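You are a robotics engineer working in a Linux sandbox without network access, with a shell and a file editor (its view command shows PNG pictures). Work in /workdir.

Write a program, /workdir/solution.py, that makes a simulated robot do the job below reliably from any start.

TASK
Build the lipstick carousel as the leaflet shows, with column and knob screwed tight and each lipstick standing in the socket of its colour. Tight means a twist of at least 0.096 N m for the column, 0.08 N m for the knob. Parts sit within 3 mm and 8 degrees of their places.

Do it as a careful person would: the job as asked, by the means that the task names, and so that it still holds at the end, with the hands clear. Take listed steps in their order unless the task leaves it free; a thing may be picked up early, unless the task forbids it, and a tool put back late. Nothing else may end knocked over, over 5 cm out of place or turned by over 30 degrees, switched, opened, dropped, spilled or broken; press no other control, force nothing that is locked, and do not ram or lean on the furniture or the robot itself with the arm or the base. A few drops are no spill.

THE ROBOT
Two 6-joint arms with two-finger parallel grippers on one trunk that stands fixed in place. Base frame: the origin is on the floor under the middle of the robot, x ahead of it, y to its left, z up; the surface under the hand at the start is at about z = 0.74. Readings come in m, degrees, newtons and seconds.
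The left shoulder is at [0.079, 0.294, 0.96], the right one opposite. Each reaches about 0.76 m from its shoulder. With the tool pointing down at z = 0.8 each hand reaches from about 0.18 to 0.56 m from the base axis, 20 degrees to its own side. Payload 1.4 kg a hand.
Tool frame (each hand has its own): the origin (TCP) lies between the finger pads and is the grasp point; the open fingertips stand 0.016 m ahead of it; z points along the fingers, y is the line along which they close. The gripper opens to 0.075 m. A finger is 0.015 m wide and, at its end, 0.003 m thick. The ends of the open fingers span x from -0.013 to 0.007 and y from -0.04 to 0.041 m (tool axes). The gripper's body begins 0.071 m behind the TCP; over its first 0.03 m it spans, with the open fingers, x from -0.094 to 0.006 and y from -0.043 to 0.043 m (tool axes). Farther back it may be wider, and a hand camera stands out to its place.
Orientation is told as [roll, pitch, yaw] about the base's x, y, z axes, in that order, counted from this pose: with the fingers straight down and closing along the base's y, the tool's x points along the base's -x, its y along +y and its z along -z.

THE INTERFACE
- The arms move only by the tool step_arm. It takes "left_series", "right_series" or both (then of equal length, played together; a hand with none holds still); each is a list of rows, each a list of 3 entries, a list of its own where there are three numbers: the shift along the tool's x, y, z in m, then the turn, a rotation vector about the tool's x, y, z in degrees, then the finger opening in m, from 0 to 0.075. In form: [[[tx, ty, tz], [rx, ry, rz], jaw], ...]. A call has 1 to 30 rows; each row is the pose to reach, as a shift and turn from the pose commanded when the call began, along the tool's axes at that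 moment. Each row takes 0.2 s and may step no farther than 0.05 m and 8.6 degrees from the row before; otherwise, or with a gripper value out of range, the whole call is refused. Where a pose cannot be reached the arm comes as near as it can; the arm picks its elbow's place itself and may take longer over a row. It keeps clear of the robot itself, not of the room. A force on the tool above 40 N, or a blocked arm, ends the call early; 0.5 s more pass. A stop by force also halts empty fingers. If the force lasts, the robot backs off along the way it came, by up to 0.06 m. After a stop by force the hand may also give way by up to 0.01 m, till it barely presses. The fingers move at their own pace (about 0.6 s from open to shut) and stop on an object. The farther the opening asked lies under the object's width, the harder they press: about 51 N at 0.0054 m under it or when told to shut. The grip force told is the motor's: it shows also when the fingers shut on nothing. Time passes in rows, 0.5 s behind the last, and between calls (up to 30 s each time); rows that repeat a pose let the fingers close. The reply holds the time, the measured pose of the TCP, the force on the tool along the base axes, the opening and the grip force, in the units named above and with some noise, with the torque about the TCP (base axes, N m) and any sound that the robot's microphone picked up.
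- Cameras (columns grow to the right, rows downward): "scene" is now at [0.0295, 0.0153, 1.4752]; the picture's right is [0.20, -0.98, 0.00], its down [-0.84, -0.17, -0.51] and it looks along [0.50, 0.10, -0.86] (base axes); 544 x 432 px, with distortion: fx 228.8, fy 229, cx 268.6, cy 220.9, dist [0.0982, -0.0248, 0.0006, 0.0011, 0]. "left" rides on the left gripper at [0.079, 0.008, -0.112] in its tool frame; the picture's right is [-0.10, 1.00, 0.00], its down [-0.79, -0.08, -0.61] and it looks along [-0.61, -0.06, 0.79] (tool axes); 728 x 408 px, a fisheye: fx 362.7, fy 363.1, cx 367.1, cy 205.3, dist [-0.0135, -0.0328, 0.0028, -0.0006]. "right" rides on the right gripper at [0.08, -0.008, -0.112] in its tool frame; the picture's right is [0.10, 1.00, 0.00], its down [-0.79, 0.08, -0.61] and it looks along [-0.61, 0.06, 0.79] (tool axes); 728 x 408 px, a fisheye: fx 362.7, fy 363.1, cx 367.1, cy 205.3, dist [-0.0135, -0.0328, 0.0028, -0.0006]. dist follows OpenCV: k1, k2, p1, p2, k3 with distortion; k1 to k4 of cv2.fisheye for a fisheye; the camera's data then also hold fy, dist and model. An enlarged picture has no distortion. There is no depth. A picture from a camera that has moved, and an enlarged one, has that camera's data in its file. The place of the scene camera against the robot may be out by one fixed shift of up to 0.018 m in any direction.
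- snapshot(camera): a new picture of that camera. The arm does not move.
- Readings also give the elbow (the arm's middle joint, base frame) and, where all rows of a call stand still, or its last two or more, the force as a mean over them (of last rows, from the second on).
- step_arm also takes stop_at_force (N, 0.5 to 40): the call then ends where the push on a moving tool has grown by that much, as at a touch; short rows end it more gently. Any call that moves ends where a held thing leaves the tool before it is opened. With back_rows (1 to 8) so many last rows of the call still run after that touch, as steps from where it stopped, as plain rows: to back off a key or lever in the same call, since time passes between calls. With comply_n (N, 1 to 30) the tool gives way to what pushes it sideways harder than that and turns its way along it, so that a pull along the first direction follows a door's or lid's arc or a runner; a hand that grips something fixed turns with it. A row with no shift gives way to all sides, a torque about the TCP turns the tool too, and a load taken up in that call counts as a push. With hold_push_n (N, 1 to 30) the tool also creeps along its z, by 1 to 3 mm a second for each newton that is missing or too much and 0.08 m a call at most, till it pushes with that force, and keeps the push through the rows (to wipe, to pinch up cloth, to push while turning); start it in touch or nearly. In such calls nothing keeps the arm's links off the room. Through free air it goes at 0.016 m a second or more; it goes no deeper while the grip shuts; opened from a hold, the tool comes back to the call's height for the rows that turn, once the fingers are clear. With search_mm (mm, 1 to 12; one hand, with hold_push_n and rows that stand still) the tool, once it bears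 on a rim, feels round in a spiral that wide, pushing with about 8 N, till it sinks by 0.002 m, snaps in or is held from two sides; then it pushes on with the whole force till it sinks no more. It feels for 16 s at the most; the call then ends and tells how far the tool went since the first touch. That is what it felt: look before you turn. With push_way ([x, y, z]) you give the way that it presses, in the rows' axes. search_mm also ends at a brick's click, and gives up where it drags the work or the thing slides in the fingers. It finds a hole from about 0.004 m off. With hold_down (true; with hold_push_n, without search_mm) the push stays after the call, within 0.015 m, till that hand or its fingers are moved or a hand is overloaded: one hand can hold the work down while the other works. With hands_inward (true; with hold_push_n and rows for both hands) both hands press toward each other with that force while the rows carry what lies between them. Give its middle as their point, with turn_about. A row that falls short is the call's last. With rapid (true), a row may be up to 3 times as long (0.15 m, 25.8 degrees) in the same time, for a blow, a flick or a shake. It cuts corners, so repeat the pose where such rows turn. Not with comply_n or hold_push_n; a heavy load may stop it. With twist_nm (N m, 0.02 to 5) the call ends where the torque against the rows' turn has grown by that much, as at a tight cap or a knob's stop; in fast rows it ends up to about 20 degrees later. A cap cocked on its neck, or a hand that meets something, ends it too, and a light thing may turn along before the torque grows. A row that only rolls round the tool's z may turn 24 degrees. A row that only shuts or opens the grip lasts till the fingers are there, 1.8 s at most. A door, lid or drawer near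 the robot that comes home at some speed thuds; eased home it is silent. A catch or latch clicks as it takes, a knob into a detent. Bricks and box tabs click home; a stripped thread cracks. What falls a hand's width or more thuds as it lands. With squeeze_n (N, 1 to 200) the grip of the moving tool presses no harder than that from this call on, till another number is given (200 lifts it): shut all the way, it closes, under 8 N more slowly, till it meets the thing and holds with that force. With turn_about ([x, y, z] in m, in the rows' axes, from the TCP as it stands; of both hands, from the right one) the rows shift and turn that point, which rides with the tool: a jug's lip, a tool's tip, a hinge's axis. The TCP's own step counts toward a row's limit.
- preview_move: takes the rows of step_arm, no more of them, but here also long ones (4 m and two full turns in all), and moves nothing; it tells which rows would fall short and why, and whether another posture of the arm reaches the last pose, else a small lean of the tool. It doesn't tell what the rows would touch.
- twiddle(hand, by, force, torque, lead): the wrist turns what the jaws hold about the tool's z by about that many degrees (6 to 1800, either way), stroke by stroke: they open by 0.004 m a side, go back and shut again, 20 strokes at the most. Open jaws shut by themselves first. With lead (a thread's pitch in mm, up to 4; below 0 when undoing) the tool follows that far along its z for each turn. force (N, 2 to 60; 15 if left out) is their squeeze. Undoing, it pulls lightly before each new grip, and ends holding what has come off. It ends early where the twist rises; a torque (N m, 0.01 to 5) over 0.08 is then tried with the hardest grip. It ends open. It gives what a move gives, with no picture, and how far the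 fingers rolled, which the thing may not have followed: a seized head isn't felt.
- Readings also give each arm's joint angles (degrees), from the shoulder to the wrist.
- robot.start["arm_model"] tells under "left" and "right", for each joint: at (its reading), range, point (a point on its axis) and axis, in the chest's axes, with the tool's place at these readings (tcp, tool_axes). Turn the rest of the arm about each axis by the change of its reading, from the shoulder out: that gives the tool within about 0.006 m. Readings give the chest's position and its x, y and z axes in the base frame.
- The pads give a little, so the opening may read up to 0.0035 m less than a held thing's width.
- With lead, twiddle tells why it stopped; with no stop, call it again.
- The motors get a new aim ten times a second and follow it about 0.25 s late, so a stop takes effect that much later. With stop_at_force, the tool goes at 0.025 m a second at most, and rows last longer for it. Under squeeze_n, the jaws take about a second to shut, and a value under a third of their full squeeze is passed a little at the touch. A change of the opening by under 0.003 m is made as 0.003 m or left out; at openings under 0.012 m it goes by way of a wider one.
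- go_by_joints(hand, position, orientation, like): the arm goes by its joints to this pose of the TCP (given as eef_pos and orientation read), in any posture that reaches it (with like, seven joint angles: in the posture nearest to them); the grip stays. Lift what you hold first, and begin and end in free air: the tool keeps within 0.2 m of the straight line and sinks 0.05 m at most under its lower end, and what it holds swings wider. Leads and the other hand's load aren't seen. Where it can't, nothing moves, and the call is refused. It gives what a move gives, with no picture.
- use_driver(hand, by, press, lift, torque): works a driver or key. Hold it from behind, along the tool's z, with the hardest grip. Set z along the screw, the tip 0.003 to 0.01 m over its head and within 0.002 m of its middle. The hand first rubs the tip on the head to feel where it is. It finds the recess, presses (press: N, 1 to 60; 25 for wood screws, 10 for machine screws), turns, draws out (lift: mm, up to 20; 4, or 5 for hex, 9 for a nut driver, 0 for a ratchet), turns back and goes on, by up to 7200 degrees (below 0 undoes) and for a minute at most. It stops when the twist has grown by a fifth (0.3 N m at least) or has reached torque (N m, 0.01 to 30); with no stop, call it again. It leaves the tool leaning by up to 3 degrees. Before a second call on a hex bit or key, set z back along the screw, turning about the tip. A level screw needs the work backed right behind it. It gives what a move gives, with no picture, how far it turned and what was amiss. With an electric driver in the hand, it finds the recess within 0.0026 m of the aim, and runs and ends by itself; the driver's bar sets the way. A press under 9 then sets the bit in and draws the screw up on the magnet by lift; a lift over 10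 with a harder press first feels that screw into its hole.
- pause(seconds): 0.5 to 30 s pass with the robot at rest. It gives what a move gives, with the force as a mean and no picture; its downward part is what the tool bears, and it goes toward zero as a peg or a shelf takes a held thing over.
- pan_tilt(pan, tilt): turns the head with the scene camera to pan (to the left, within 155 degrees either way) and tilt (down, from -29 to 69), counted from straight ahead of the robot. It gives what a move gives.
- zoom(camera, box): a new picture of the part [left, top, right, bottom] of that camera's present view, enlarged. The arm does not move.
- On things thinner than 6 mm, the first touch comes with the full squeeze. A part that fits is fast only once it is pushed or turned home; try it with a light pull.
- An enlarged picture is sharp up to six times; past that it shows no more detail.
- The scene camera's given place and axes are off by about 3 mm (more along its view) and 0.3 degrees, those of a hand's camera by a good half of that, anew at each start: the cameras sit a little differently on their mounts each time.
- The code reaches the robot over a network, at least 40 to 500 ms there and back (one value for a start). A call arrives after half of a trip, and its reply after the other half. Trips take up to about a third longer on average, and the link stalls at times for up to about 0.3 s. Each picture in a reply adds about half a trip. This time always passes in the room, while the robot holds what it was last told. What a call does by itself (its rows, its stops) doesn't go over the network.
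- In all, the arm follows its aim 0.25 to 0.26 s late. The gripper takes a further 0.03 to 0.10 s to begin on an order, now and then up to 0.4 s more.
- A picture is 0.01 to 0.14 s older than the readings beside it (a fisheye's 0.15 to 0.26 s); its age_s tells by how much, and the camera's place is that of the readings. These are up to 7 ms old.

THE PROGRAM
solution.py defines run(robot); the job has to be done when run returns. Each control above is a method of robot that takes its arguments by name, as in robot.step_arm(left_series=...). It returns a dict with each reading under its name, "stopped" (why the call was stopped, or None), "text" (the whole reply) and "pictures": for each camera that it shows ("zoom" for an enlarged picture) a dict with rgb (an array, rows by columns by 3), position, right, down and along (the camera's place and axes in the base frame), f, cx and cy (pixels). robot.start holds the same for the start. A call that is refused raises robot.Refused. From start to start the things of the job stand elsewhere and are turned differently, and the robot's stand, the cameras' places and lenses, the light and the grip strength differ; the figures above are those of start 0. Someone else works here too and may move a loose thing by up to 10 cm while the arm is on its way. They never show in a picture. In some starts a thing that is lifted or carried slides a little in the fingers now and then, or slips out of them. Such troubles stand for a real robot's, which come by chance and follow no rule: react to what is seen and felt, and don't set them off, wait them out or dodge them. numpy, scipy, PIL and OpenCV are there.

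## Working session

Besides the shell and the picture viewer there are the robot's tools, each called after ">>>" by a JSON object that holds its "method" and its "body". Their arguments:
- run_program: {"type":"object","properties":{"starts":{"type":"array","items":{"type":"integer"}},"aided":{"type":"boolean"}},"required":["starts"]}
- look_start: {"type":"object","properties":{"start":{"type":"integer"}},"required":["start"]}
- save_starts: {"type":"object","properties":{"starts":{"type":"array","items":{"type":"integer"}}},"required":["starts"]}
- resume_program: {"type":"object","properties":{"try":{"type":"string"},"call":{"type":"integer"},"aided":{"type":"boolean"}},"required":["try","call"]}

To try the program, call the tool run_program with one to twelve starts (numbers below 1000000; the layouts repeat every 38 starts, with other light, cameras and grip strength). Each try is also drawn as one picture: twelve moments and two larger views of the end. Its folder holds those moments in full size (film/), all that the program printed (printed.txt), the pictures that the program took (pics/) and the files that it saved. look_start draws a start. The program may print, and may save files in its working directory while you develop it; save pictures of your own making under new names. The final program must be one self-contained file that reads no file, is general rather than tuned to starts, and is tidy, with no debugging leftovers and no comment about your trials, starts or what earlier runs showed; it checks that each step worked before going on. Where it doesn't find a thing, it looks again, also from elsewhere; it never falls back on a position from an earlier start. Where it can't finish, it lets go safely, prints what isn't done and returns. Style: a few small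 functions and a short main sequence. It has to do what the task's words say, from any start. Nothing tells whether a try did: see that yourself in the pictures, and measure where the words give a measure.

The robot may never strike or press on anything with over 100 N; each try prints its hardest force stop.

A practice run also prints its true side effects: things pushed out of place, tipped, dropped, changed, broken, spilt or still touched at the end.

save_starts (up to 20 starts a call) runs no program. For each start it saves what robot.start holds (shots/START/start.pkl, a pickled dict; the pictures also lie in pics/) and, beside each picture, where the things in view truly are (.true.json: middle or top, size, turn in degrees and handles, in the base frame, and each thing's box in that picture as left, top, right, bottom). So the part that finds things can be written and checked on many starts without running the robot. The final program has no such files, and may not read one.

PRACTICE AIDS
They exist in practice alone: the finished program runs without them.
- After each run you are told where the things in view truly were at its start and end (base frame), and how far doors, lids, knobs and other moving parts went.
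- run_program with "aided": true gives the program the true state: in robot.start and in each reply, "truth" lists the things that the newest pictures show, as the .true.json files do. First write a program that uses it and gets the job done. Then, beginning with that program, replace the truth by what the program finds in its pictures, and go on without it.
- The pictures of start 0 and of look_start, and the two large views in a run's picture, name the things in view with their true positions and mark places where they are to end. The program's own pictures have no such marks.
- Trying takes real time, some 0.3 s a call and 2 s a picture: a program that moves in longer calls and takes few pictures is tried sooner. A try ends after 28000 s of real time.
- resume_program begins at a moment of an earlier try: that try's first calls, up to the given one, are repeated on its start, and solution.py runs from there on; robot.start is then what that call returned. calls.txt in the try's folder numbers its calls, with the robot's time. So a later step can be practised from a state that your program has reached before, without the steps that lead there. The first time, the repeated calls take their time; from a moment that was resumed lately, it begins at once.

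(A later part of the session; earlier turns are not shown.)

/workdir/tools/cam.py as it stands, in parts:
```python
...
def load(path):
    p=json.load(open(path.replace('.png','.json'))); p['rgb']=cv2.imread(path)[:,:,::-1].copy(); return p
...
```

>>> {"method": "run_program", "body": {"starts": [80,81,82,83], "aided": true}}

```text
start 80: the program ran to its end; ended at 1808 s after 808 calls; force stops 0; side effects: none; picture: runs/041_start80/film.png
truly, at the start (base frame, m): bearing ring middle [0.45, 0.18, 0.756], turned 31.0 degrees; lower tier middle [0.45, 0.357, 0.767], turned -171.0 degrees; divider middle [0.528, 0.218, 0.782], turned 0.0 degrees; divider middle [0.528, 0.188, 0.782], turned 0.0 degrees; divider middle [0.528, 0.158, 0.782], turned 0.0 degrees; divider middle [0.528, 0.128, 0.782], turned 0.0 degrees; upper tier middle [0.589, -0.264, 0.763], turned -88.0 degrees; lipstick middle [0.444, -0.062, 0.788], turned 101.0 degrees; lipstick middle [0.322, 0.057, 0.75], turned -96.0 degrees; lipstick middle [0.33, -0.166, 0.776], turned 100.0 degrees; lipstick middle [0.616, 0.133, 0.759], turned 86.0 degrees; lipstick middle [0.613, -0.025, 0.768], turned 69.0 degrees; column middle [0.443, -0.104, 0.764], turned 19.0 degrees; knob middle [0.578, 0.026, 0.766], turned -140.0 degrees; carousel foot middle [0.48, 0.04, 0.785], turned -90.0 degrees; carousel board middle [0.48, 0.04, 0.752], turned -90.0 degrees
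truly, at the end (base frame, m): lower tier middle [0.481, 0.039, 0.791], turned -136.0 degrees; divider middle [0.513, 0.006, 0.811], turned -46.0 degrees; divider middle [0.515, 0.069, 0.811], turned 44.0 degrees; divider middle [0.447, 0.07, 0.811], turned -46.0 degrees; divider middle [0.447, 0.007, 0.811], turned 44.0 degrees; upper tier middle [0.48, 0.039, 0.87], turned -54.0 degrees; lipstick middle [0.446, 0.015, 0.899], turned 56.0 degrees; lipstick middle [0.493, -0.001, 0.899], turned 96.0 degrees; lipstick middle [0.522, 0.039, 0.899], turned 120.0 degrees; lipstick middle [0.494, 0.079, 0.899], turned 78.0 degrees; lipstick middle [0.447, 0.064, 0.899], turned 43.0 degrees; column middle [0.481, 0.039, 0.851], turned -98.0 degrees; knob middle [0.481, 0.039, 0.897], turned -121.0 degrees; carousel foot middle [0.481, 0.039, 0.785], turned -91.0 degrees; carousel board middle [0.48, 0.04, 0.752], turned -90.0 degrees
done OK foot [1.0,-1.0]

start 81: the program ran to its end; ended at 1654 s after 758 calls; force stops 0; side effects: none; picture: runs/041_start81/film.png
truly, at the start (base frame, m): bearing ring middle [0.363, 0.102, 0.756], turned -96.0 degrees; lower tier middle [0.411, 0.305, 0.767], turned 5.0 degrees; divider middle [0.428, 0.168, 0.782], turned 0.0 degrees; divider middle [0.428, 0.138, 0.782], turned 0.0 degrees; divider middle [0.428, 0.108, 0.782], turned 0.0 degrees; divider middle [0.428, 0.078, 0.782], turned 0.0 degrees; upper tier middle [0.34, -0.352, 0.764], turned 146.0 degrees; lipstick middle [0.425, -0.103, 0.788], turned -9.0 degrees; lipstick middle [0.466, -0.08, 0.788], turned -19.0 degrees; lipstick middle [0.516, -0.212, 0.755], turned 48.0 degrees; lipstick middle [0.23, -0.103, 0.75], turned -91.0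 degrees; lipstick middle [0.446, -0.17, 0.788], turned -90.0 degrees; column middle [0.274, -0.153, 0.764], turned 78.0 degrees; knob middle [0.318, -0.2, 0.766], turned -90.0 degrees; carousel foot middle [0.38, -0.01, 0.785], turned -90.0 degrees; carousel board middle [0.38, -0.01, 0.752], turned -90.0 degrees
truly, at the end (base frame, m): lower tier middle [0.38, -0.01, 0.791], turned 170.0 degrees; divider middle [0.425, -0.021, 0.811], turned -10.0 degrees; divider middle [0.372, -0.056, 0.811], turned -100.0 degrees; divider middle [0.388, 0.035, 0.811], turned -100.0 degrees; divider middle [0.335, -0.002, 0.811], turned -10.0 degrees; upper tier middle [0.381, -0.011, 0.87], turned 155.0 degrees; lipstick middle [0.398, 0.027, 0.899], turned -124.0 degrees; lipstick middle [0.351, 0.018, 0.899], turned 21.0 degrees; lipstick middle [0.343, -0.031, 0.899], turned 34.0 degrees; lipstick middle [0.388, -0.051, 0.899], turned 40.0 degrees; lipstick middle [0.422, -0.016, 0.899], turned -137.0 degrees; column middle [0.38, -0.01, 0.851], turned -153.0 degrees; knob middle [0.38, -0.01, 0.897], turned -148.0 degrees; carousel foot middle [0.38, -0.01, 0.785], turned -90.0 degrees; carousel board middle [0.38, -0.01, 0.752], turned -90.0 degrees
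done OK foot [0.0,0.0]

start 82: the program crashed; ended at 0 s after 0 calls; force stops 0; side effects: none; picture: runs/041_start82/film.png
truly, at the start (base frame, m): bearing ring middle [0.418, 0.158, 0.756], turned -90.0 degrees; lower tier middle [0.396, 0.291, 0.767], turned -81.0 degrees; divider middle [0.528, 0.218, 0.782], turned 0.0 degrees; divider middle [0.528, 0.188, 0.782], turned 0.0 degrees; divider middle [0.528, 0.158, 0.782], turned 0.0 degrees; divider middle [0.528, 0.128, 0.782], turned 0.0 degrees; upper tier middle [0.448, -0.24, 0.764], turned -87.0 degrees; lipstick middle [0.617, -0.105, 0.75], turned -93.0 degrees; lipstick middle [0.615, 0.027, 0.761], turned 49.0 degrees; lipstick middle [0.546, -0.172, 0.788], turned -90.0 degrees; lipstick middle [0.462, -0.124, 0.788], turned -95.0 degrees; lipstick middle [0.45, -0.386, 0.75], turned 0.0 degrees; column middle [0.392, -0.06, 0.764], turned 126.0 degrees; knob middle [0.403, -0.121, 0.766], turned -5.0 degrees; bathroom door middle [0.0, 0.719, 0.999], turned to 0.0 degrees (shut 0.0, open 100.0)
truly, at the end (base frame, m): bearing ring middle [0.418, 0.158, 0.756], turned -90.0 degrees; lower tier middle [0.396, 0.291, 0.767], turned -81.0 degrees; divider middle [0.528, 0.218, 0.782], turned 0.0 degrees; divider middle [0.528, 0.188, 0.782], turned 0.0 degrees; divider middle [0.528, 0.158, 0.782], turned 0.0 degrees; divider middle [0.528, 0.128, 0.782], turned 0.0 degrees; upper tier middle [0.448, -0.24, 0.764], turned -87.0 degrees; lipstick middle [0.617, -0.105, 0.75], turned -93.0 degrees; lipstick middle [0.615, 0.027, 0.761], turned 49.0 degrees; lipstick middle [0.546, -0.172, 0.788], turned -90.0 degrees; lipstick middle [0.462, -0.124, 0.788], turned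 -95.0 degrees; lipstick middle [0.45, -0.386, 0.75], turned 0.0 degrees; column middle [0.392, -0.06, 0.764], turned 126.0 degrees; knob middle [0.403, -0.121, 0.766], turned -5.0 degrees; bathroom door middle [0.0, 0.719, 0.999], turned to 0.0 degrees (shut 0.0, open 100.0)
truly, parts that move: bathroom door turns from 0 (shut) to 100 (open) degrees: 0 at the start, 0 to 0 on the way, 0 at the end
Traceback (most recent call last):
  File "solution.py", line 2556, in run
    carry_on(Bench(Spy(robot)))
    ~~~~~~~~^^^^^^^^^^^^^^^^^^^
  File "solution.py", line 2511, in carry_on
    trace(bench); steps=[(globals()[s.__name__],*p) for s,*p in steps_for(bench)]
    ~~~~~^^^^^^^
  File "solution.py", line 2452, in trace
    if 'truth' in R.start and not hasattr(bench,'TB'): bench.TB=true_board(R)
                                                                ~~~~~~~~~~^^^
  File "solution.py", line 2425, in true_board
    o=[o for o in robot.start['truth'] if o['name']=='carousel foot'][0]
      ~~~~~~~~~~~~~~~~~~~~~~~~~~~~~~~~~~~~~~~~~~~~~~~~~~~~~~~~~~~~~~~^^^
IndexError: list index out of range

start 83: the program ran to its end; ended at 619 s after 206 calls; force stops 0; side effects: none; picture: runs/041_start83/film.png
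truly, at the start (base frame, m): bearing ring middle [0.51, -0.06, 0.756], turned 95.0 degrees; lower tier middle [0.681, 0.074, 0.767], turned -24.0 degrees; divider middle [0.598, -0.078, 0.782], turned -45.0 degrees; divider middle [0.577, -0.099, 0.782], turned -45.0 degrees; divider middle [0.556, -0.12, 0.782], turned -45.0 degrees; divider middle [0.535, -0.141, 0.782], turned -45.0 degrees; upper tier middle [0.296, -0.476, 0.762], turned -22.0 degrees; lipstick middle [0.293, -0.295, 0.788], turned -118.0 degrees; lipstick middle [0.444, 0.029, 0.75], turned 45.0 degrees; lipstick middle [0.224, -0.377, 0.788], turned 153.0 degrees; lipstick middle [0.337, -0.211, 0.788], turned 149.0 degrees; lipstick middle [0.199, -0.194, 0.75], turned -133.0 degrees; column middle [0.271, -0.194, 0.764], turned -9.0 degrees; knob middle [0.466, -0.278, 0.766], turned 135.0 degrees; carousel foot middle [0.438, -0.17, 0.785], turned -135.0 degrees; carousel board middle [0.438, -0.17, 0.752], turned -135.0 degrees
truly, at the end (base frame, m): bearing ring middle [0.439, -0.17, 0.772], turned 64.0 degrees; lower tier middle [0.681, 0.074, 0.767], turned -24.0 degrees; divider middle [0.598, -0.078, 0.782], turned -45.0 degrees; divider middle [0.577, -0.099, 0.782], turned -45.0 degrees; divider middle [0.556, -0.12, 0.782], turned -45.0 degrees; divider middle [0.535, -0.141, 0.782], turned -45.0 degrees; upper tier middle [0.296, -0.476, 0.762], turned -22.0 degrees; lipstick middle [0.293, -0.295, 0.788], turned -118.0 degrees; lipstick middle [0.444, 0.029, 0.75], turned 45.0 degrees; lipstick middle [0.224, -0.377, 0.788], turned 153.0 degrees; lipstick middle [0.337, -0.211, 0.788], turned 149.0 degrees; lipstick middle [0.199, -0.194, 0.75], turned -133.0 degrees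; column middle [0.271, -0.194, 0.764], turned -9.0 degrees; knob middle [0.466, -0.278, 0.766], turned 135.0 degrees; carousel foot middle [0.438, -0.17, 0.785], turned -135.0 degrees; carousel board middle [0.438, -0.17, 0.752], turned -135.0 degrees
trouble 1 the lower tier is out of reach
```

```bash
cd /workdir; python tools/sum.py 041 | head -60; cut -c1-400 runs/041_start83/log.txt | head -30; python - <<'EOF'
import pickle
s=pickle.load(open('/workdir/shots/7/start.pkl','rb'))
import json,glob
for o in json.load(open(glob.glob('/workdir/shots/7/pics/*scene*.true.json')[0])): print(str(o)[:150])
EOF
```

```text
== 041_start80 ## DONE 807 1800.8 | 18 takes 0 short done OK foot [1.0,-1.0]
 # 0 build_in bearing ring call 15
   aside knob
 # 5 screw column call 347
   TRUTH call 409 divider at [31,-35,59] t6 off 31
   TRUTH call 409 divider at [32,34,59] t6 off 35
   TRUTH call 409 divider at [-33,32,59] t6 off 33
   TRUTH call 409 divider at [-31,-33,59] t6 off 34
   carousel False [0,0,0] 0.33/210 [-0.2,-0.6] l foot[1,0,33]y-90t0
 # 6 build_in upper tier call 409
   dabs [1.7,0.9,4.5,5.5] [-0.1,1.2,0]
 # 8 screw knob call 474
   TRUTH call 582 divider at [33,-34,59] t0 off 5
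== 041_start81 ## DONE 757 1647.8 | 17 takes 0 short done OK foot [0.0,0.0]
 # 0 build_in bearing ring call 15
   TRUTH call 53 column at [-106,-143,12] t91 off 5
 # 4 build_in column call 246
   dabs [1.9,4,3.9,3.6,3.1,3.8,2.4,3.9,2.3,3.1] [0,0,0]
   enter False [-0,-0.5,0.2,-1.2,0.1,3] [-1,-1,0]
 # 6 build_in upper tier call 384
   TRUTH call 388 divider at [46,-5,59] t6 off 5
== 041_start82  | 0 takes 0 short ~~~~~~~~~~~^^^
IndexError: list index out of range
== 041_start83  !! build_in call 205: the lower tier is | 1 takes 0 short trouble 1 the lower tier is out of reach
 # 0 build_in bearing ring call 15
 !! search call 50: there is no outlook on that place
 !! search call 85: there is no outlook on that place
 !! search call 114: there is no outlook on that place
 !! search call 143: there is no outlook on that place
 found call 180 [('upper ','l','[115,-317,10]',9,0)]
   TRUTH call 183 lower tier at [-1,344,15] t0 off 4
   TRUTH call 183 column at [-101,-135,12] t91 off 6
 # 1 build_in lower tier call 205
   no way for lower tier
 !! build_in call 205: the lower tier is out of reach
   no way for lower tier
 !! build_in call 205: the lower tier is out of reach
   no way for lower tier
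 !! build_in call 205: the lower tier is out of reach
   no way for lower tier
 !! build_in call 205: the lower tier is out of reach
## 0 build_in bearing ring call 15 t 38
   creep call 32 2 [0.1,-0.1,-0.0,0.7,0.3,0.8]
   creep call 36 2 [-0.0,0.1,-0.0,-0.1,0.0,-0.5]
   creep call 43 2 [-0.1,0.3,-0.1,-1.2,-0.4,-1.8]
 !! search call 50: there is no outlook on that place
   creep call 64 2 [-0.0,0.1,-0.0,-0.3,-0.1,-0.4]
   creep call 71 2 [-0.2,0.1,-0.0,-0.6,-0.2,-1.1]
   creep call 78 2 [0.0,0.3,0.0,-0.7,-0.7,-1.9]
   creep call 82 2 [0.1,-0.3,-0.0,1.6,0.6,1.9]
 !! search call 85: there is no outlook on that place
 !! search call 114: there is no outlook on that place
 !! search call 143: there is no outlook on that place
 found call 180 [('upper ', 'l', '[115.0,-317.0,10.0]', 9, 0)]
 take bearing ring right call 180 merit -0.8 w 48 at [1.0,0.0,19.0] tilts 13 13 from [-27.0,128.0,1.0] to [0.0,0.0,16.0] 0
   TRUTH call 183 lower tier at [-1.0,344.0,15.0] t0 off 4
   TRUTH call 183 column at [-101.0,-135.0,12.0] t91 off 6
   part 183 [0.0,-0.0,0.0,-0.0,-0.0,-0.0] 0.88 r ([-0.4, -0.8, 0.5], 0.0, 0)
   grip 190 [-0.5,-1.0,0.0,0.7,-0.5,-1.1] 0.71/87 r ([-0.8, -0.6, -0.5], 0.5, 1)
   dabs [6.8] [-0.1,0.5,-0.0]
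   let go [0.1,0.1,-0.0,-0.1,-0.5,0.1] [-1.0,-1.0,1.0]
   part 205 [-0.0,0.4,0.0,0.4,0.5,0.3] 0.80 rr ([-0.3, -0.3, 0.2], 0.4, 0)
## 1 build_in lower tier call 205 t 605
   no way for lower tier
 !! build_in call 205: the lower tier is out of reach
   no way for lower tier
 !! build_in call 205: the lower tier is out of reach
   no way for lower tier
 !! build_in call 205: the lower tier is out of reach
   no way for lower tier
 !! build_in call 205: the lower tier is out of reach
time_s
things
```

View /workdir/runs/041_start83/film.png

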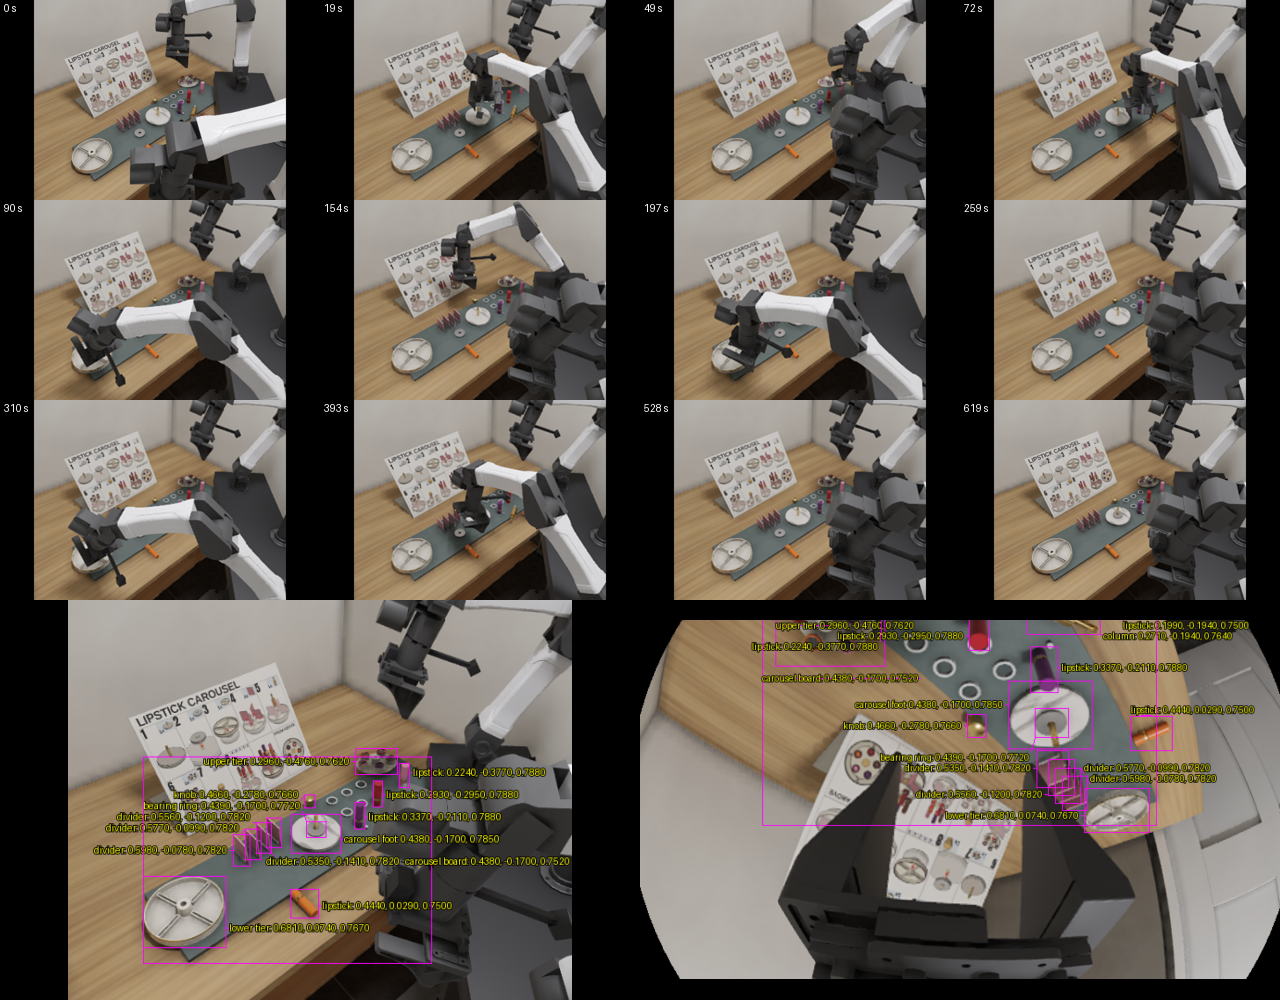

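```bash
cd /workdir; ls; wc -l src/*
```

```text
pics
runs
shots
solution.py
src
src_028
src_035
src_038
start0
tools
view
   124 src/10_geometry.py
   173 src/20_shapes.py
   112 src/25_parts.py
   300 src/30_vision.py
   243 src/35_finding.py
    56 src/40_gripper.py
   108 src/45_kinematics.py
   216 src/50_arm.py
   136 src/55_grips.py
   173 src/60_bench.py
   173 src/65_search.py
   179 src/68_planning.py
   220 src/70_handling.py
   144 src/80_main.py
  2357 total
```

```bash
cd /workdir; cat src/55_grips.py; cat src/68_planning.py
```

```text
# ---------------------------------------------------------------- choosing grips

SPARE = 12 * MM
BACK = shift(z=-50 * MM)
LIFT = 35 * MM
NO_WAY = -np.inf
# Where a part may be pinched, in millimetres and degrees: the width there, from and to which
# height, from and to which turn round its axis, how far beside the axis and at how much tilt.
HOLDS = {
    "ring": [(48, 0, 8, 0, 0, 0, 50)],
    "lower": [(28, 15, 29.5, 0, 90, 0, 50)],
    "divider": [(3, 25, 60, 0, 0, 14, 70), (50, 8, 60, 90, 90, 0, 110), (3, 8, 28, 0, 0, 18, 130)],
    "column": [(25, 8, 50, 0, 0, 0, 130), (10, 52, 85, 0, 0, 0, 130)],
    "upper": [(25, 6, 23.5, 0, 72, 0, 50)],
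    "knob": [(27, 11.5, 24.3, 0, 0, 0, 180), (19.6, 0, 8, 0, 0, 0, 180)],
    "lipstick": [(19.4, 27, 72, 0, 0, 0, 130), (19.8, 0, 20, 0, 0, 0, 180)],
}
GRIP = np.dtype([("tool", float, (4, 4)), ("width", float), ("merit", float)])


def liking(value, least, ample, weight=1):
    """0 where a value is ample, falling as it gets less, and NO_WAY below the least."""
    return np.where(value < least, NO_WAY, weight * np.log(np.clip(value, least, ample) / ample))


def pad_contact(tools, low, high):
    """The length of the z axis between two heights that lies well within the pads."""
    x, _, z = np.moveaxis(carry(inv(tools), np.outer(np.linspace(low, high, 80), Z)), -1, 0) / MM
    slant = np.interp(-z, -FINGER[:, 0], FINGER[:, 1])
    return ((z < 15.5) & (z > -12) & (x < 4.5) & (x > slant + 1.5)).mean(-1) * (high - low)


@functools.cache
def grips_for(kind, count=1500):
    """Many ways to pinch a part: poses of the tool in the part's frame, with their merits."""
    found, draw = [], functools.partial(RANDOM.uniform, size=count)
    for width, low, high, first, last, aside, tilt in next(HOLDS[word] for word in kind.name.split() if word in HOLDS):
        tools = (spin(Z, draw(first, last) * DEG) @ shift(z=draw(low, high) * MM) @ DOWN
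                 @ spin(Y, draw(-tilt, tilt) * DEG) @ shift(draw(-1.5, 2.5) * MM, 0, draw(-13, -3) * MM))
        contact = pad_contact(tools, low * MM, high * MM)
        tools = shift(draw(-aside, aside) * MM) @ tools
        itself, width = [(kind.shape, HERE)], width * MM
        shut = room_for(gripper_balls(width + 2 * MM), tools, itself, 3 * MM)
        opened = np.minimum(*(room_for(gripper_balls(width + SPARE), tools @ shift(z=-back * MM), itself, 5 * MM)
                              for back in (0, 15)))
        grips = np.zeros(count, GRIP)
        grips["tool"], grips["width"] = tools, width
        sight = np.hypot(*unit(carry(tools, [0.08, 0, -0.112]) - tools[:, :3, 3])[:, :2].T)
        grips["merit"] = (liking(sight + 0.15, 0, 0.55, 0.5) + liking(opened, 1.5 * MM, 4.5 * MM)
                          + liking(contact, 3.5 * MM, min(high - low - 2, 16) * MM, 2) - 0.7 * len(found))
        found.append(grips[(grips["merit"] > NO_WAY) & (shut > 0.4 * MM)])
    return np.concatenate(found)


def passing_grips():
    """Ways to pinch a divider that leave its top to the other hand; for one that lies flat, with the very tips."""
    height, tilt = grid([11, 16, 21], range(-120, -59, 10)).T
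    tips = np.zeros(len(tilt), GRIP)
    tips["tool"] = spin(Z, 90 * DEG) @ shift(z=height * MM) @ DOWN @ spin(Y, tilt * DEG) @ shift(z=-16.5 * MM)
    tips["width"], tips["merit"] = 50 * MM, -3 - np.abs(tilt + 90) / 15
    grips = grips_for(DIVIDER)
    return np.concatenate([tips, grips[(grips["tool"][:, 2, 3] < 25 * MM) & (grips["tool"][:, 2, 2] > -0.5)]])


class Access:
    """How well an arm can have each grip on a part at each of some places: merits[grip, place].

    The open hand has to come and go along its fingers, and the shut one by the rise from above.
    At first only the reach and the hand's corners are tested.
    """

    def __init__(self, arm, grips, places, things, rise):
        self.arm, self.grips, self.places, self.things, self.rise = arm, grips, places, things, rise
        tools = places @ grips["tool"][:, None]
        slant = np.arccos(np.clip(-tools[..., 2, 2], -1, 1))
        self.merits = np.where(slant < 100 * DEG, -0.5 * slant ** 2, NO_WAY)
        left = self.merits > NO_WAY
        for way in self.ways(tools[left])[::2]:
            self.merits[left] += liking(joint_room(arm.joints(way)), 1.5 * DEG, 12 * DEG, 0.4)
        for width in set(grips["width"]):
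            left = (self.merits > NO_WAY) & (grips["width"] == width)[:, None]
            room = room_for(gripper_corners(width + SPARE), tools[left], things, 3 * MM)
            self.merits[left] += liking(room, 0.4 * MM, 3 * MM, 0.5)

    def ways(self, tools):
        return np.stack([tools, tools @ shift(z=-22 * MM), tools @ BACK,
                         shift(z=self.rise / 2) @ tools, shift(z=self.rise) @ tools])

    def confirm(self, bonus, batch=500):
        """Tests in full the pairs that promise most, given a bonus for each grip; drops the rest."""
        promise = self.merits + bonus[:, None] + RANDOM.uniform(0, 1, self.merits.shape)
        order = np.argsort(-promise, None)[:min((promise > NO_WAY).sum(), 8 * batch)]
        confirmed = np.full(self.merits.shape, NO_WAY)
        for start in range(0, len(order), batch):
            grip, place = np.unravel_index(order[start:start + batch], promise.shape)
            for width in set(self.grips["width"][grip]):
                g, p = (index[self.grips["width"][grip] == width] for index in (grip, place))
                confirmed[g, p] = self.merits[g, p] + self.test(self.places[p] @ self.grips["tool"][g], width)
            if (confirmed > NO_WAY).sum() > batch / 3:
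                break
        self.merits = confirmed

    def test(self, tools, width):
        balls, ways = gripper_balls(width + SPARE), self.ways(tools)
        merits, left = np.full(len(tools), NO_WAY), np.arange(len(tools))
        fingers, body = 9.0, 9.0
        for way in ways:
            fingers = np.minimum(fingers, room_for(balls[balls[:, 2] > -25 * MM], way[left], self.things, 4 * MM))
            body = np.minimum(body, self.arm.room(way[left], self.things, balls[balls[:, 2] <= -25 * MM], 15 * MM))
            good = (fingers > 0.4 * MM) & (body > 3 * MM)
            left, fingers, body = left[good], fingers[good], body[good]
        merits[left] = (liking(fingers, 0.4 * MM, 4 * MM, 0.5) + liking(body, 3 * MM, 15 * MM)
                        + liking(self.arm.reach(ways[::2, left]).min(0), 1 * DEG, 14 * DEG, 0.6))
        return merits


Move = collections.namedtuple("Move", "merit arm grip start goal")


def moves(arm, grips, starts, goals, things, rise):
    """The best way for an arm to bring a part to each goal that it can, best first.

    starts are the poses that all stand for the part as it lies.
    """
    take = Access(arm, grips, starts, things, LIFT)
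    keep = take.merits.max(1) > NO_WAY
    if not keep.any():
        return []
    take.grips, take.merits = grips[keep], take.merits[keep]
    put = Access(arm, take.grips, goals, things, rise)
    take.confirm(take.grips["merit"] + put.merits.max(1))
    put.confirm(take.grips["merit"] + take.merits.max(1))
    merits = put.merits + (take.grips["merit"] + take.merits.max(1))[:, None]
    found = [Move(merits[grip, goal], arm, take.grips[grip], take.places[take.merits[grip].argmax()], goals[goal])
             for goal, grip in enumerate(merits.argmax(0)) if merits[grip, goal] > NO_WAY]
    return sorted(found, key=lambda move: -move.merit)
# ---------------------------------------------------------------- planning a part's way

class Seat:
    """Where a part may be put: poses told from the part that bears it, and how deep it goes in."""

    def __init__(self, base, places, depth=0.0):
        self.base, self.depth, self.rise = base, depth, max(depth + 18 * MM, 30 * MM)
        self.own_places = places.reshape(-1, 4, 4)

    @property
    def places(self):
        return self.base.pose @ self.own_places

    def nearest(self, T):
        return self.places[norm(gap(self.places, T) * np.repeat([0.03, 1], 3), axis=1).argmin()]

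    def has(self, part):
        """Whether a part stands in this seat."""
        tilt, off = norm((part.pose - self.nearest(part.pose))[:3, 2:], axis=0)
        return tilt < 8 * DEG and off < 2.8 * MM


GROUND = Part(None, "built", HERE)
CAROUSEL = (Shape().tube(78, 0, 90).tube(58, 0, 183), HERE)
# On the post, in millimetres: the height at which a part comes to rest, and how far it sinks to it.
ON_POST = {RING: (16, 50), LOWER_TIER: (24, 42), COLUMN: (60, 6), UPPER_TIER: (106, 36), KNOB: (140, 2)}
TIGHT = {COLUMN: 56 * MM, KNOB: 131 * MM}
PITCH = 1.5 * MM
ROWS_A_TURN = 48
DETOUR = 2.0


def free_slots(bench, divider, base, slots, depth):
    """Those of the slots that no other divider fills, as a seat."""
    others = [thing for thing in bench.things(divider) if thing[0] is DIVIDER.shape]
    free = clearance(carry(base.pose @ slots, 30 * MM * Z), others) > 10 * MM
    return Seat(base, slots[free][:, None] @ turns(360, 180), depth)


def seat_for(bench, part):
    """A part's seat in the carousel. Till the collars are read, a lipstick's is only near its true one."""
    kind = part.kind
    if kind is DIVIDER:
        return free_slots(bench, part, bench.part(LOWER_TIER), turns(360, 90) @ shift(46 * MM, 0, 5 * MM), 10 * MM)
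    if kind in bench.sockets:
        return Seat(bench.part(UPPER_TIER), shift(*bench.sockets[kind], 5 * MM) @ turns(360, ROUND), 17 * MM)
    (height, depth), foot = ON_POST.get(kind, (111, 17)), bench.part(FOOT)
    places = shift(z=height * MM) @ turns(360, ROUND)
    if kind is LOWER_TIER:  # The dividers are easiest to put into slots that run aslant to the arm.
        along, across = (unit((foot.pose - bench.arms[0].shoulder)[:2, 3]) @ (foot.pose @ places)[:, :2, :2]).T
        places = places[np.abs(along * across) > 0.37]
    return Seat(foot, places, depth * MM)


def stations(bench, part):
    """Poses in which a part can be set down, on free spots well within reach."""
    kind, things = part.kind, bench.things(part) + [CAROUSEL]
    x, y = grid(np.arange(-0.165, 0.1, 0.015), np.arange(-0.42, 0.43, 0.015)).T
    spots = np.column_stack([x, y, np.where(beyond_board(x, y) > 0, TABLE, 0)])[np.abs(beyond_board(x, y)) > kind.size]
    disc = np.vstack([(kind.size + 6 * MM) * share * circle(20) for share in (0.3, 0.65, 1)]) + 4 * MM * Z
    spots = spots[clearance(spots[:, None] + disc, things).min(1) > 3.5 * MM]
    room = clearance(spots + 25 * MM * Z, things[2:], kind.size + 60 * MM) + RANDOM.uniform(0, 10 * MM, len(spots))
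    awkward = [np.abs(norm((spots - arm.shoulder[:3, 3])[:, :2], axis=1) - 0.34) for arm in bench.arms]
    chosen = list({spot for some in awkward for spot in peaks(spots, room - 0.5 * some, 4, 0.07)})
    rests = np.concatenate([turns(360, 30) @ kind.postures[-1][0], STANDING])
    return (pose(at=spots[chosen])[:, None] @ rests).reshape(-1, 4, 4)


def best(found):
    return max(found, key=lambda move: move.merit, default=None)


def takeable(bench, part):
    """The grips that a hand may get on a part as it lies; where those are few, from a denser set."""
    starts = part.kind.alike(part.pose)
    for dense in ((), (9000,)):
        grips = grips_for(part.kind, *dense)
        merits = np.hstack([Access(arm, grips, starts, bench.things(part), LIFT).merits for arm in bench.arms])
        grips = grips[merits.max(1) > NO_WAY]
        if len(grips) > 150:
            break
    return grips


def best_move(bench, part, seat, grips):
    """The best way for one of the arms to take a part straight to a seat, or None."""
    ways = grips, part.kind.alike(part.pose), seat.places, bench.things(part), seat.rise
    return best(move for arm in bench.arms for move in moves(arm, *ways))


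def best_place(bench, arm, seat, wish=HERE):
    """The place in a seat to which the arm can bring what it holds, if it can the one wished for, or None."""
    grips = np.array([(arm.grip, arm.span, 0)], GRIP)
    access = Access(arm, grips, seat.places, bench.things(), seat.rise)
    loose = [(part.kind.shape, part.pose) for part in bench.parts_that_are("loose")]
    access.merits[0, room_for(arm.part.kind.skin, seat.places, loose) < 0] = NO_WAY
    access.confirm(grips["merit"])
    if access.merits.max(initial=NO_WAY) == NO_WAY:
        return None
    return seat.places[(access.merits[0] + 20 * (seat.places == seat.nearest(wish)).all((1, 2))).argmax()]


def best_detour(bench, part, seat, first_grips):
    """The first move of the best way to a seat by way of stations, with the whole way's merit, or None.

    Only the stations on the way that promises most are tested in full, till that way holds.
    """
    kind, things, stops = part.kind, bench.things(part), stations(bench, part)
    grips = np.concatenate([RANDOM.permutation(some)[:200] for some in (first_grips, grips_for(kind))])
    ends = [(kind.alike(part.pose), things, LIFT), (seat.places, things, seat.rise)]
    ends += [(kind.alike(T), things + [CAROUSEL], LIFT) for T in stops]
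    accesses = [[Access(arm, grips, *end) for arm in bench.arms] for end in ends]
    tested, way = set(), [0, 1]
    while way and set(way) - tested:
        for end in set(way) - tested:
            tested.add(end)
            for access in accesses[end]:
                access.confirm(grips["merit"], 4000)
        merits = np.array([np.hstack([access.merits.max(1) + grips["merit"] / 2 for access in pair])
                           - 0.4 * (end not in tested) for end, pair in enumerate(accesses)])
        cost = DETOUR - (merits[:, None] + merits).max(2)
        cost[0, 1] = cost[1, 0] = np.inf
        way = shortest_way(cost)
    move = way and best_move(bench, part, Seat(GROUND, ends[way[1]][0]), first_grips)
    return move and move._replace(merit=move.merit - cost[way[1:-1], way[2:]].sum())


def best_handover(bench, divider, seat):
    """The best two moves by which one hand lifts a divider and the other takes it on to a seat, or None."""
    things, found = bench.things(divider), []
    for giver, side in zip(bench.arms, (-1, 1)):
        x, y, yaw, lean = grid([0.32, 0.38], [-0.05, 0.05], [-30, 0, 30], [35, 50]).T
        meetings = bench.base @ shift(x, y, 0.94) @ spin(Z, yaw * DEG) @ spin(X, -side * lean * DEG)
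        meetings = np.concatenate(meetings[:, None] @ turns(360, 180))
        for first in moves(giver, passing_grips(), DIVIDER.alike(divider.pose), meetings, things, 0)[:4]:
            busy = giver.body(first.goal @ first.grip["tool"], gripper_balls(first.grip["width"]))
            second = moves(bench.other(giver), grips_for(DIVIDER), DIVIDER.alike(first.goal)[:2], seat.places,
                           things + [busy], seat.rise)
            found += [(first, move) for move in second[:1]]
    return max(found, key=lambda pair: pair[0].merit + pair[1].merit, default=None)


def in_the_way(bench, part):
    """Whether the finished carousel would touch a part, or hinder the hands from taking it."""
    kind, things = part.kind, bench.things(part) + [CAROUSEL]
    room = room_for(kind.skin, part.pose, [CAROUSEL], 0.1)
    if not 8 * MM < room < 0.09:
        return room < 0.09
    for arm in bench.arms:
        access = Access(arm, grips_for(kind), kind.alike(part.pose), things, LIFT)
        access.confirm(access.grips["merit"])
        if (access.merits.max(1) + access.grips["merit"]).max() > -2:
            return False
    return True


def longest_run(good):
    """The indices of the longest unbroken run of good places round a circle."""
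    order = np.roll(np.arange(len(good)), -np.argmin(good))
    return max(np.split(order, np.flatnonzero(~good[order])), key=len)[1:]


def best_stroke(bench, part):
    """The arm and the grip that can turn a part farthest clockwise, and the tool's way, told from the part."""
    places = shift(z=TIGHT[part.kind] - part.pose[2, 3]) @ part.pose @ turns(-360, -360 / ROWS_A_TURN)
    grips, options = grips_for(part.kind), []
    grips = grips[(grips["width"] > 22 * MM) & (grips["tool"][:, 2, 2] < -np.cos(35 * DEG))]
    grips = RANDOM.permutation(grips)[:150]
    for arm in bench.arms:
        access = Access(arm, grips, places, bench.things(part), 0)
        access.confirm(grips["merit"], access.merits.size)
        for grip, merits in zip(grips, access.merits):
            run = longest_run(merits > -2.5)
            if len(run) > 8:
                merit = 3 * np.log(len(run)) + grip["merit"] + merits[run].mean()
                options.append((merit, arm, grip["width"], inv(places[0]) @ places[run] @ grip["tool"]))
    if not options:
        raise Trouble(f"no hand can turn the {part.kind.name}")
    return max(options, key=lambda option: option[0])[1:]
```

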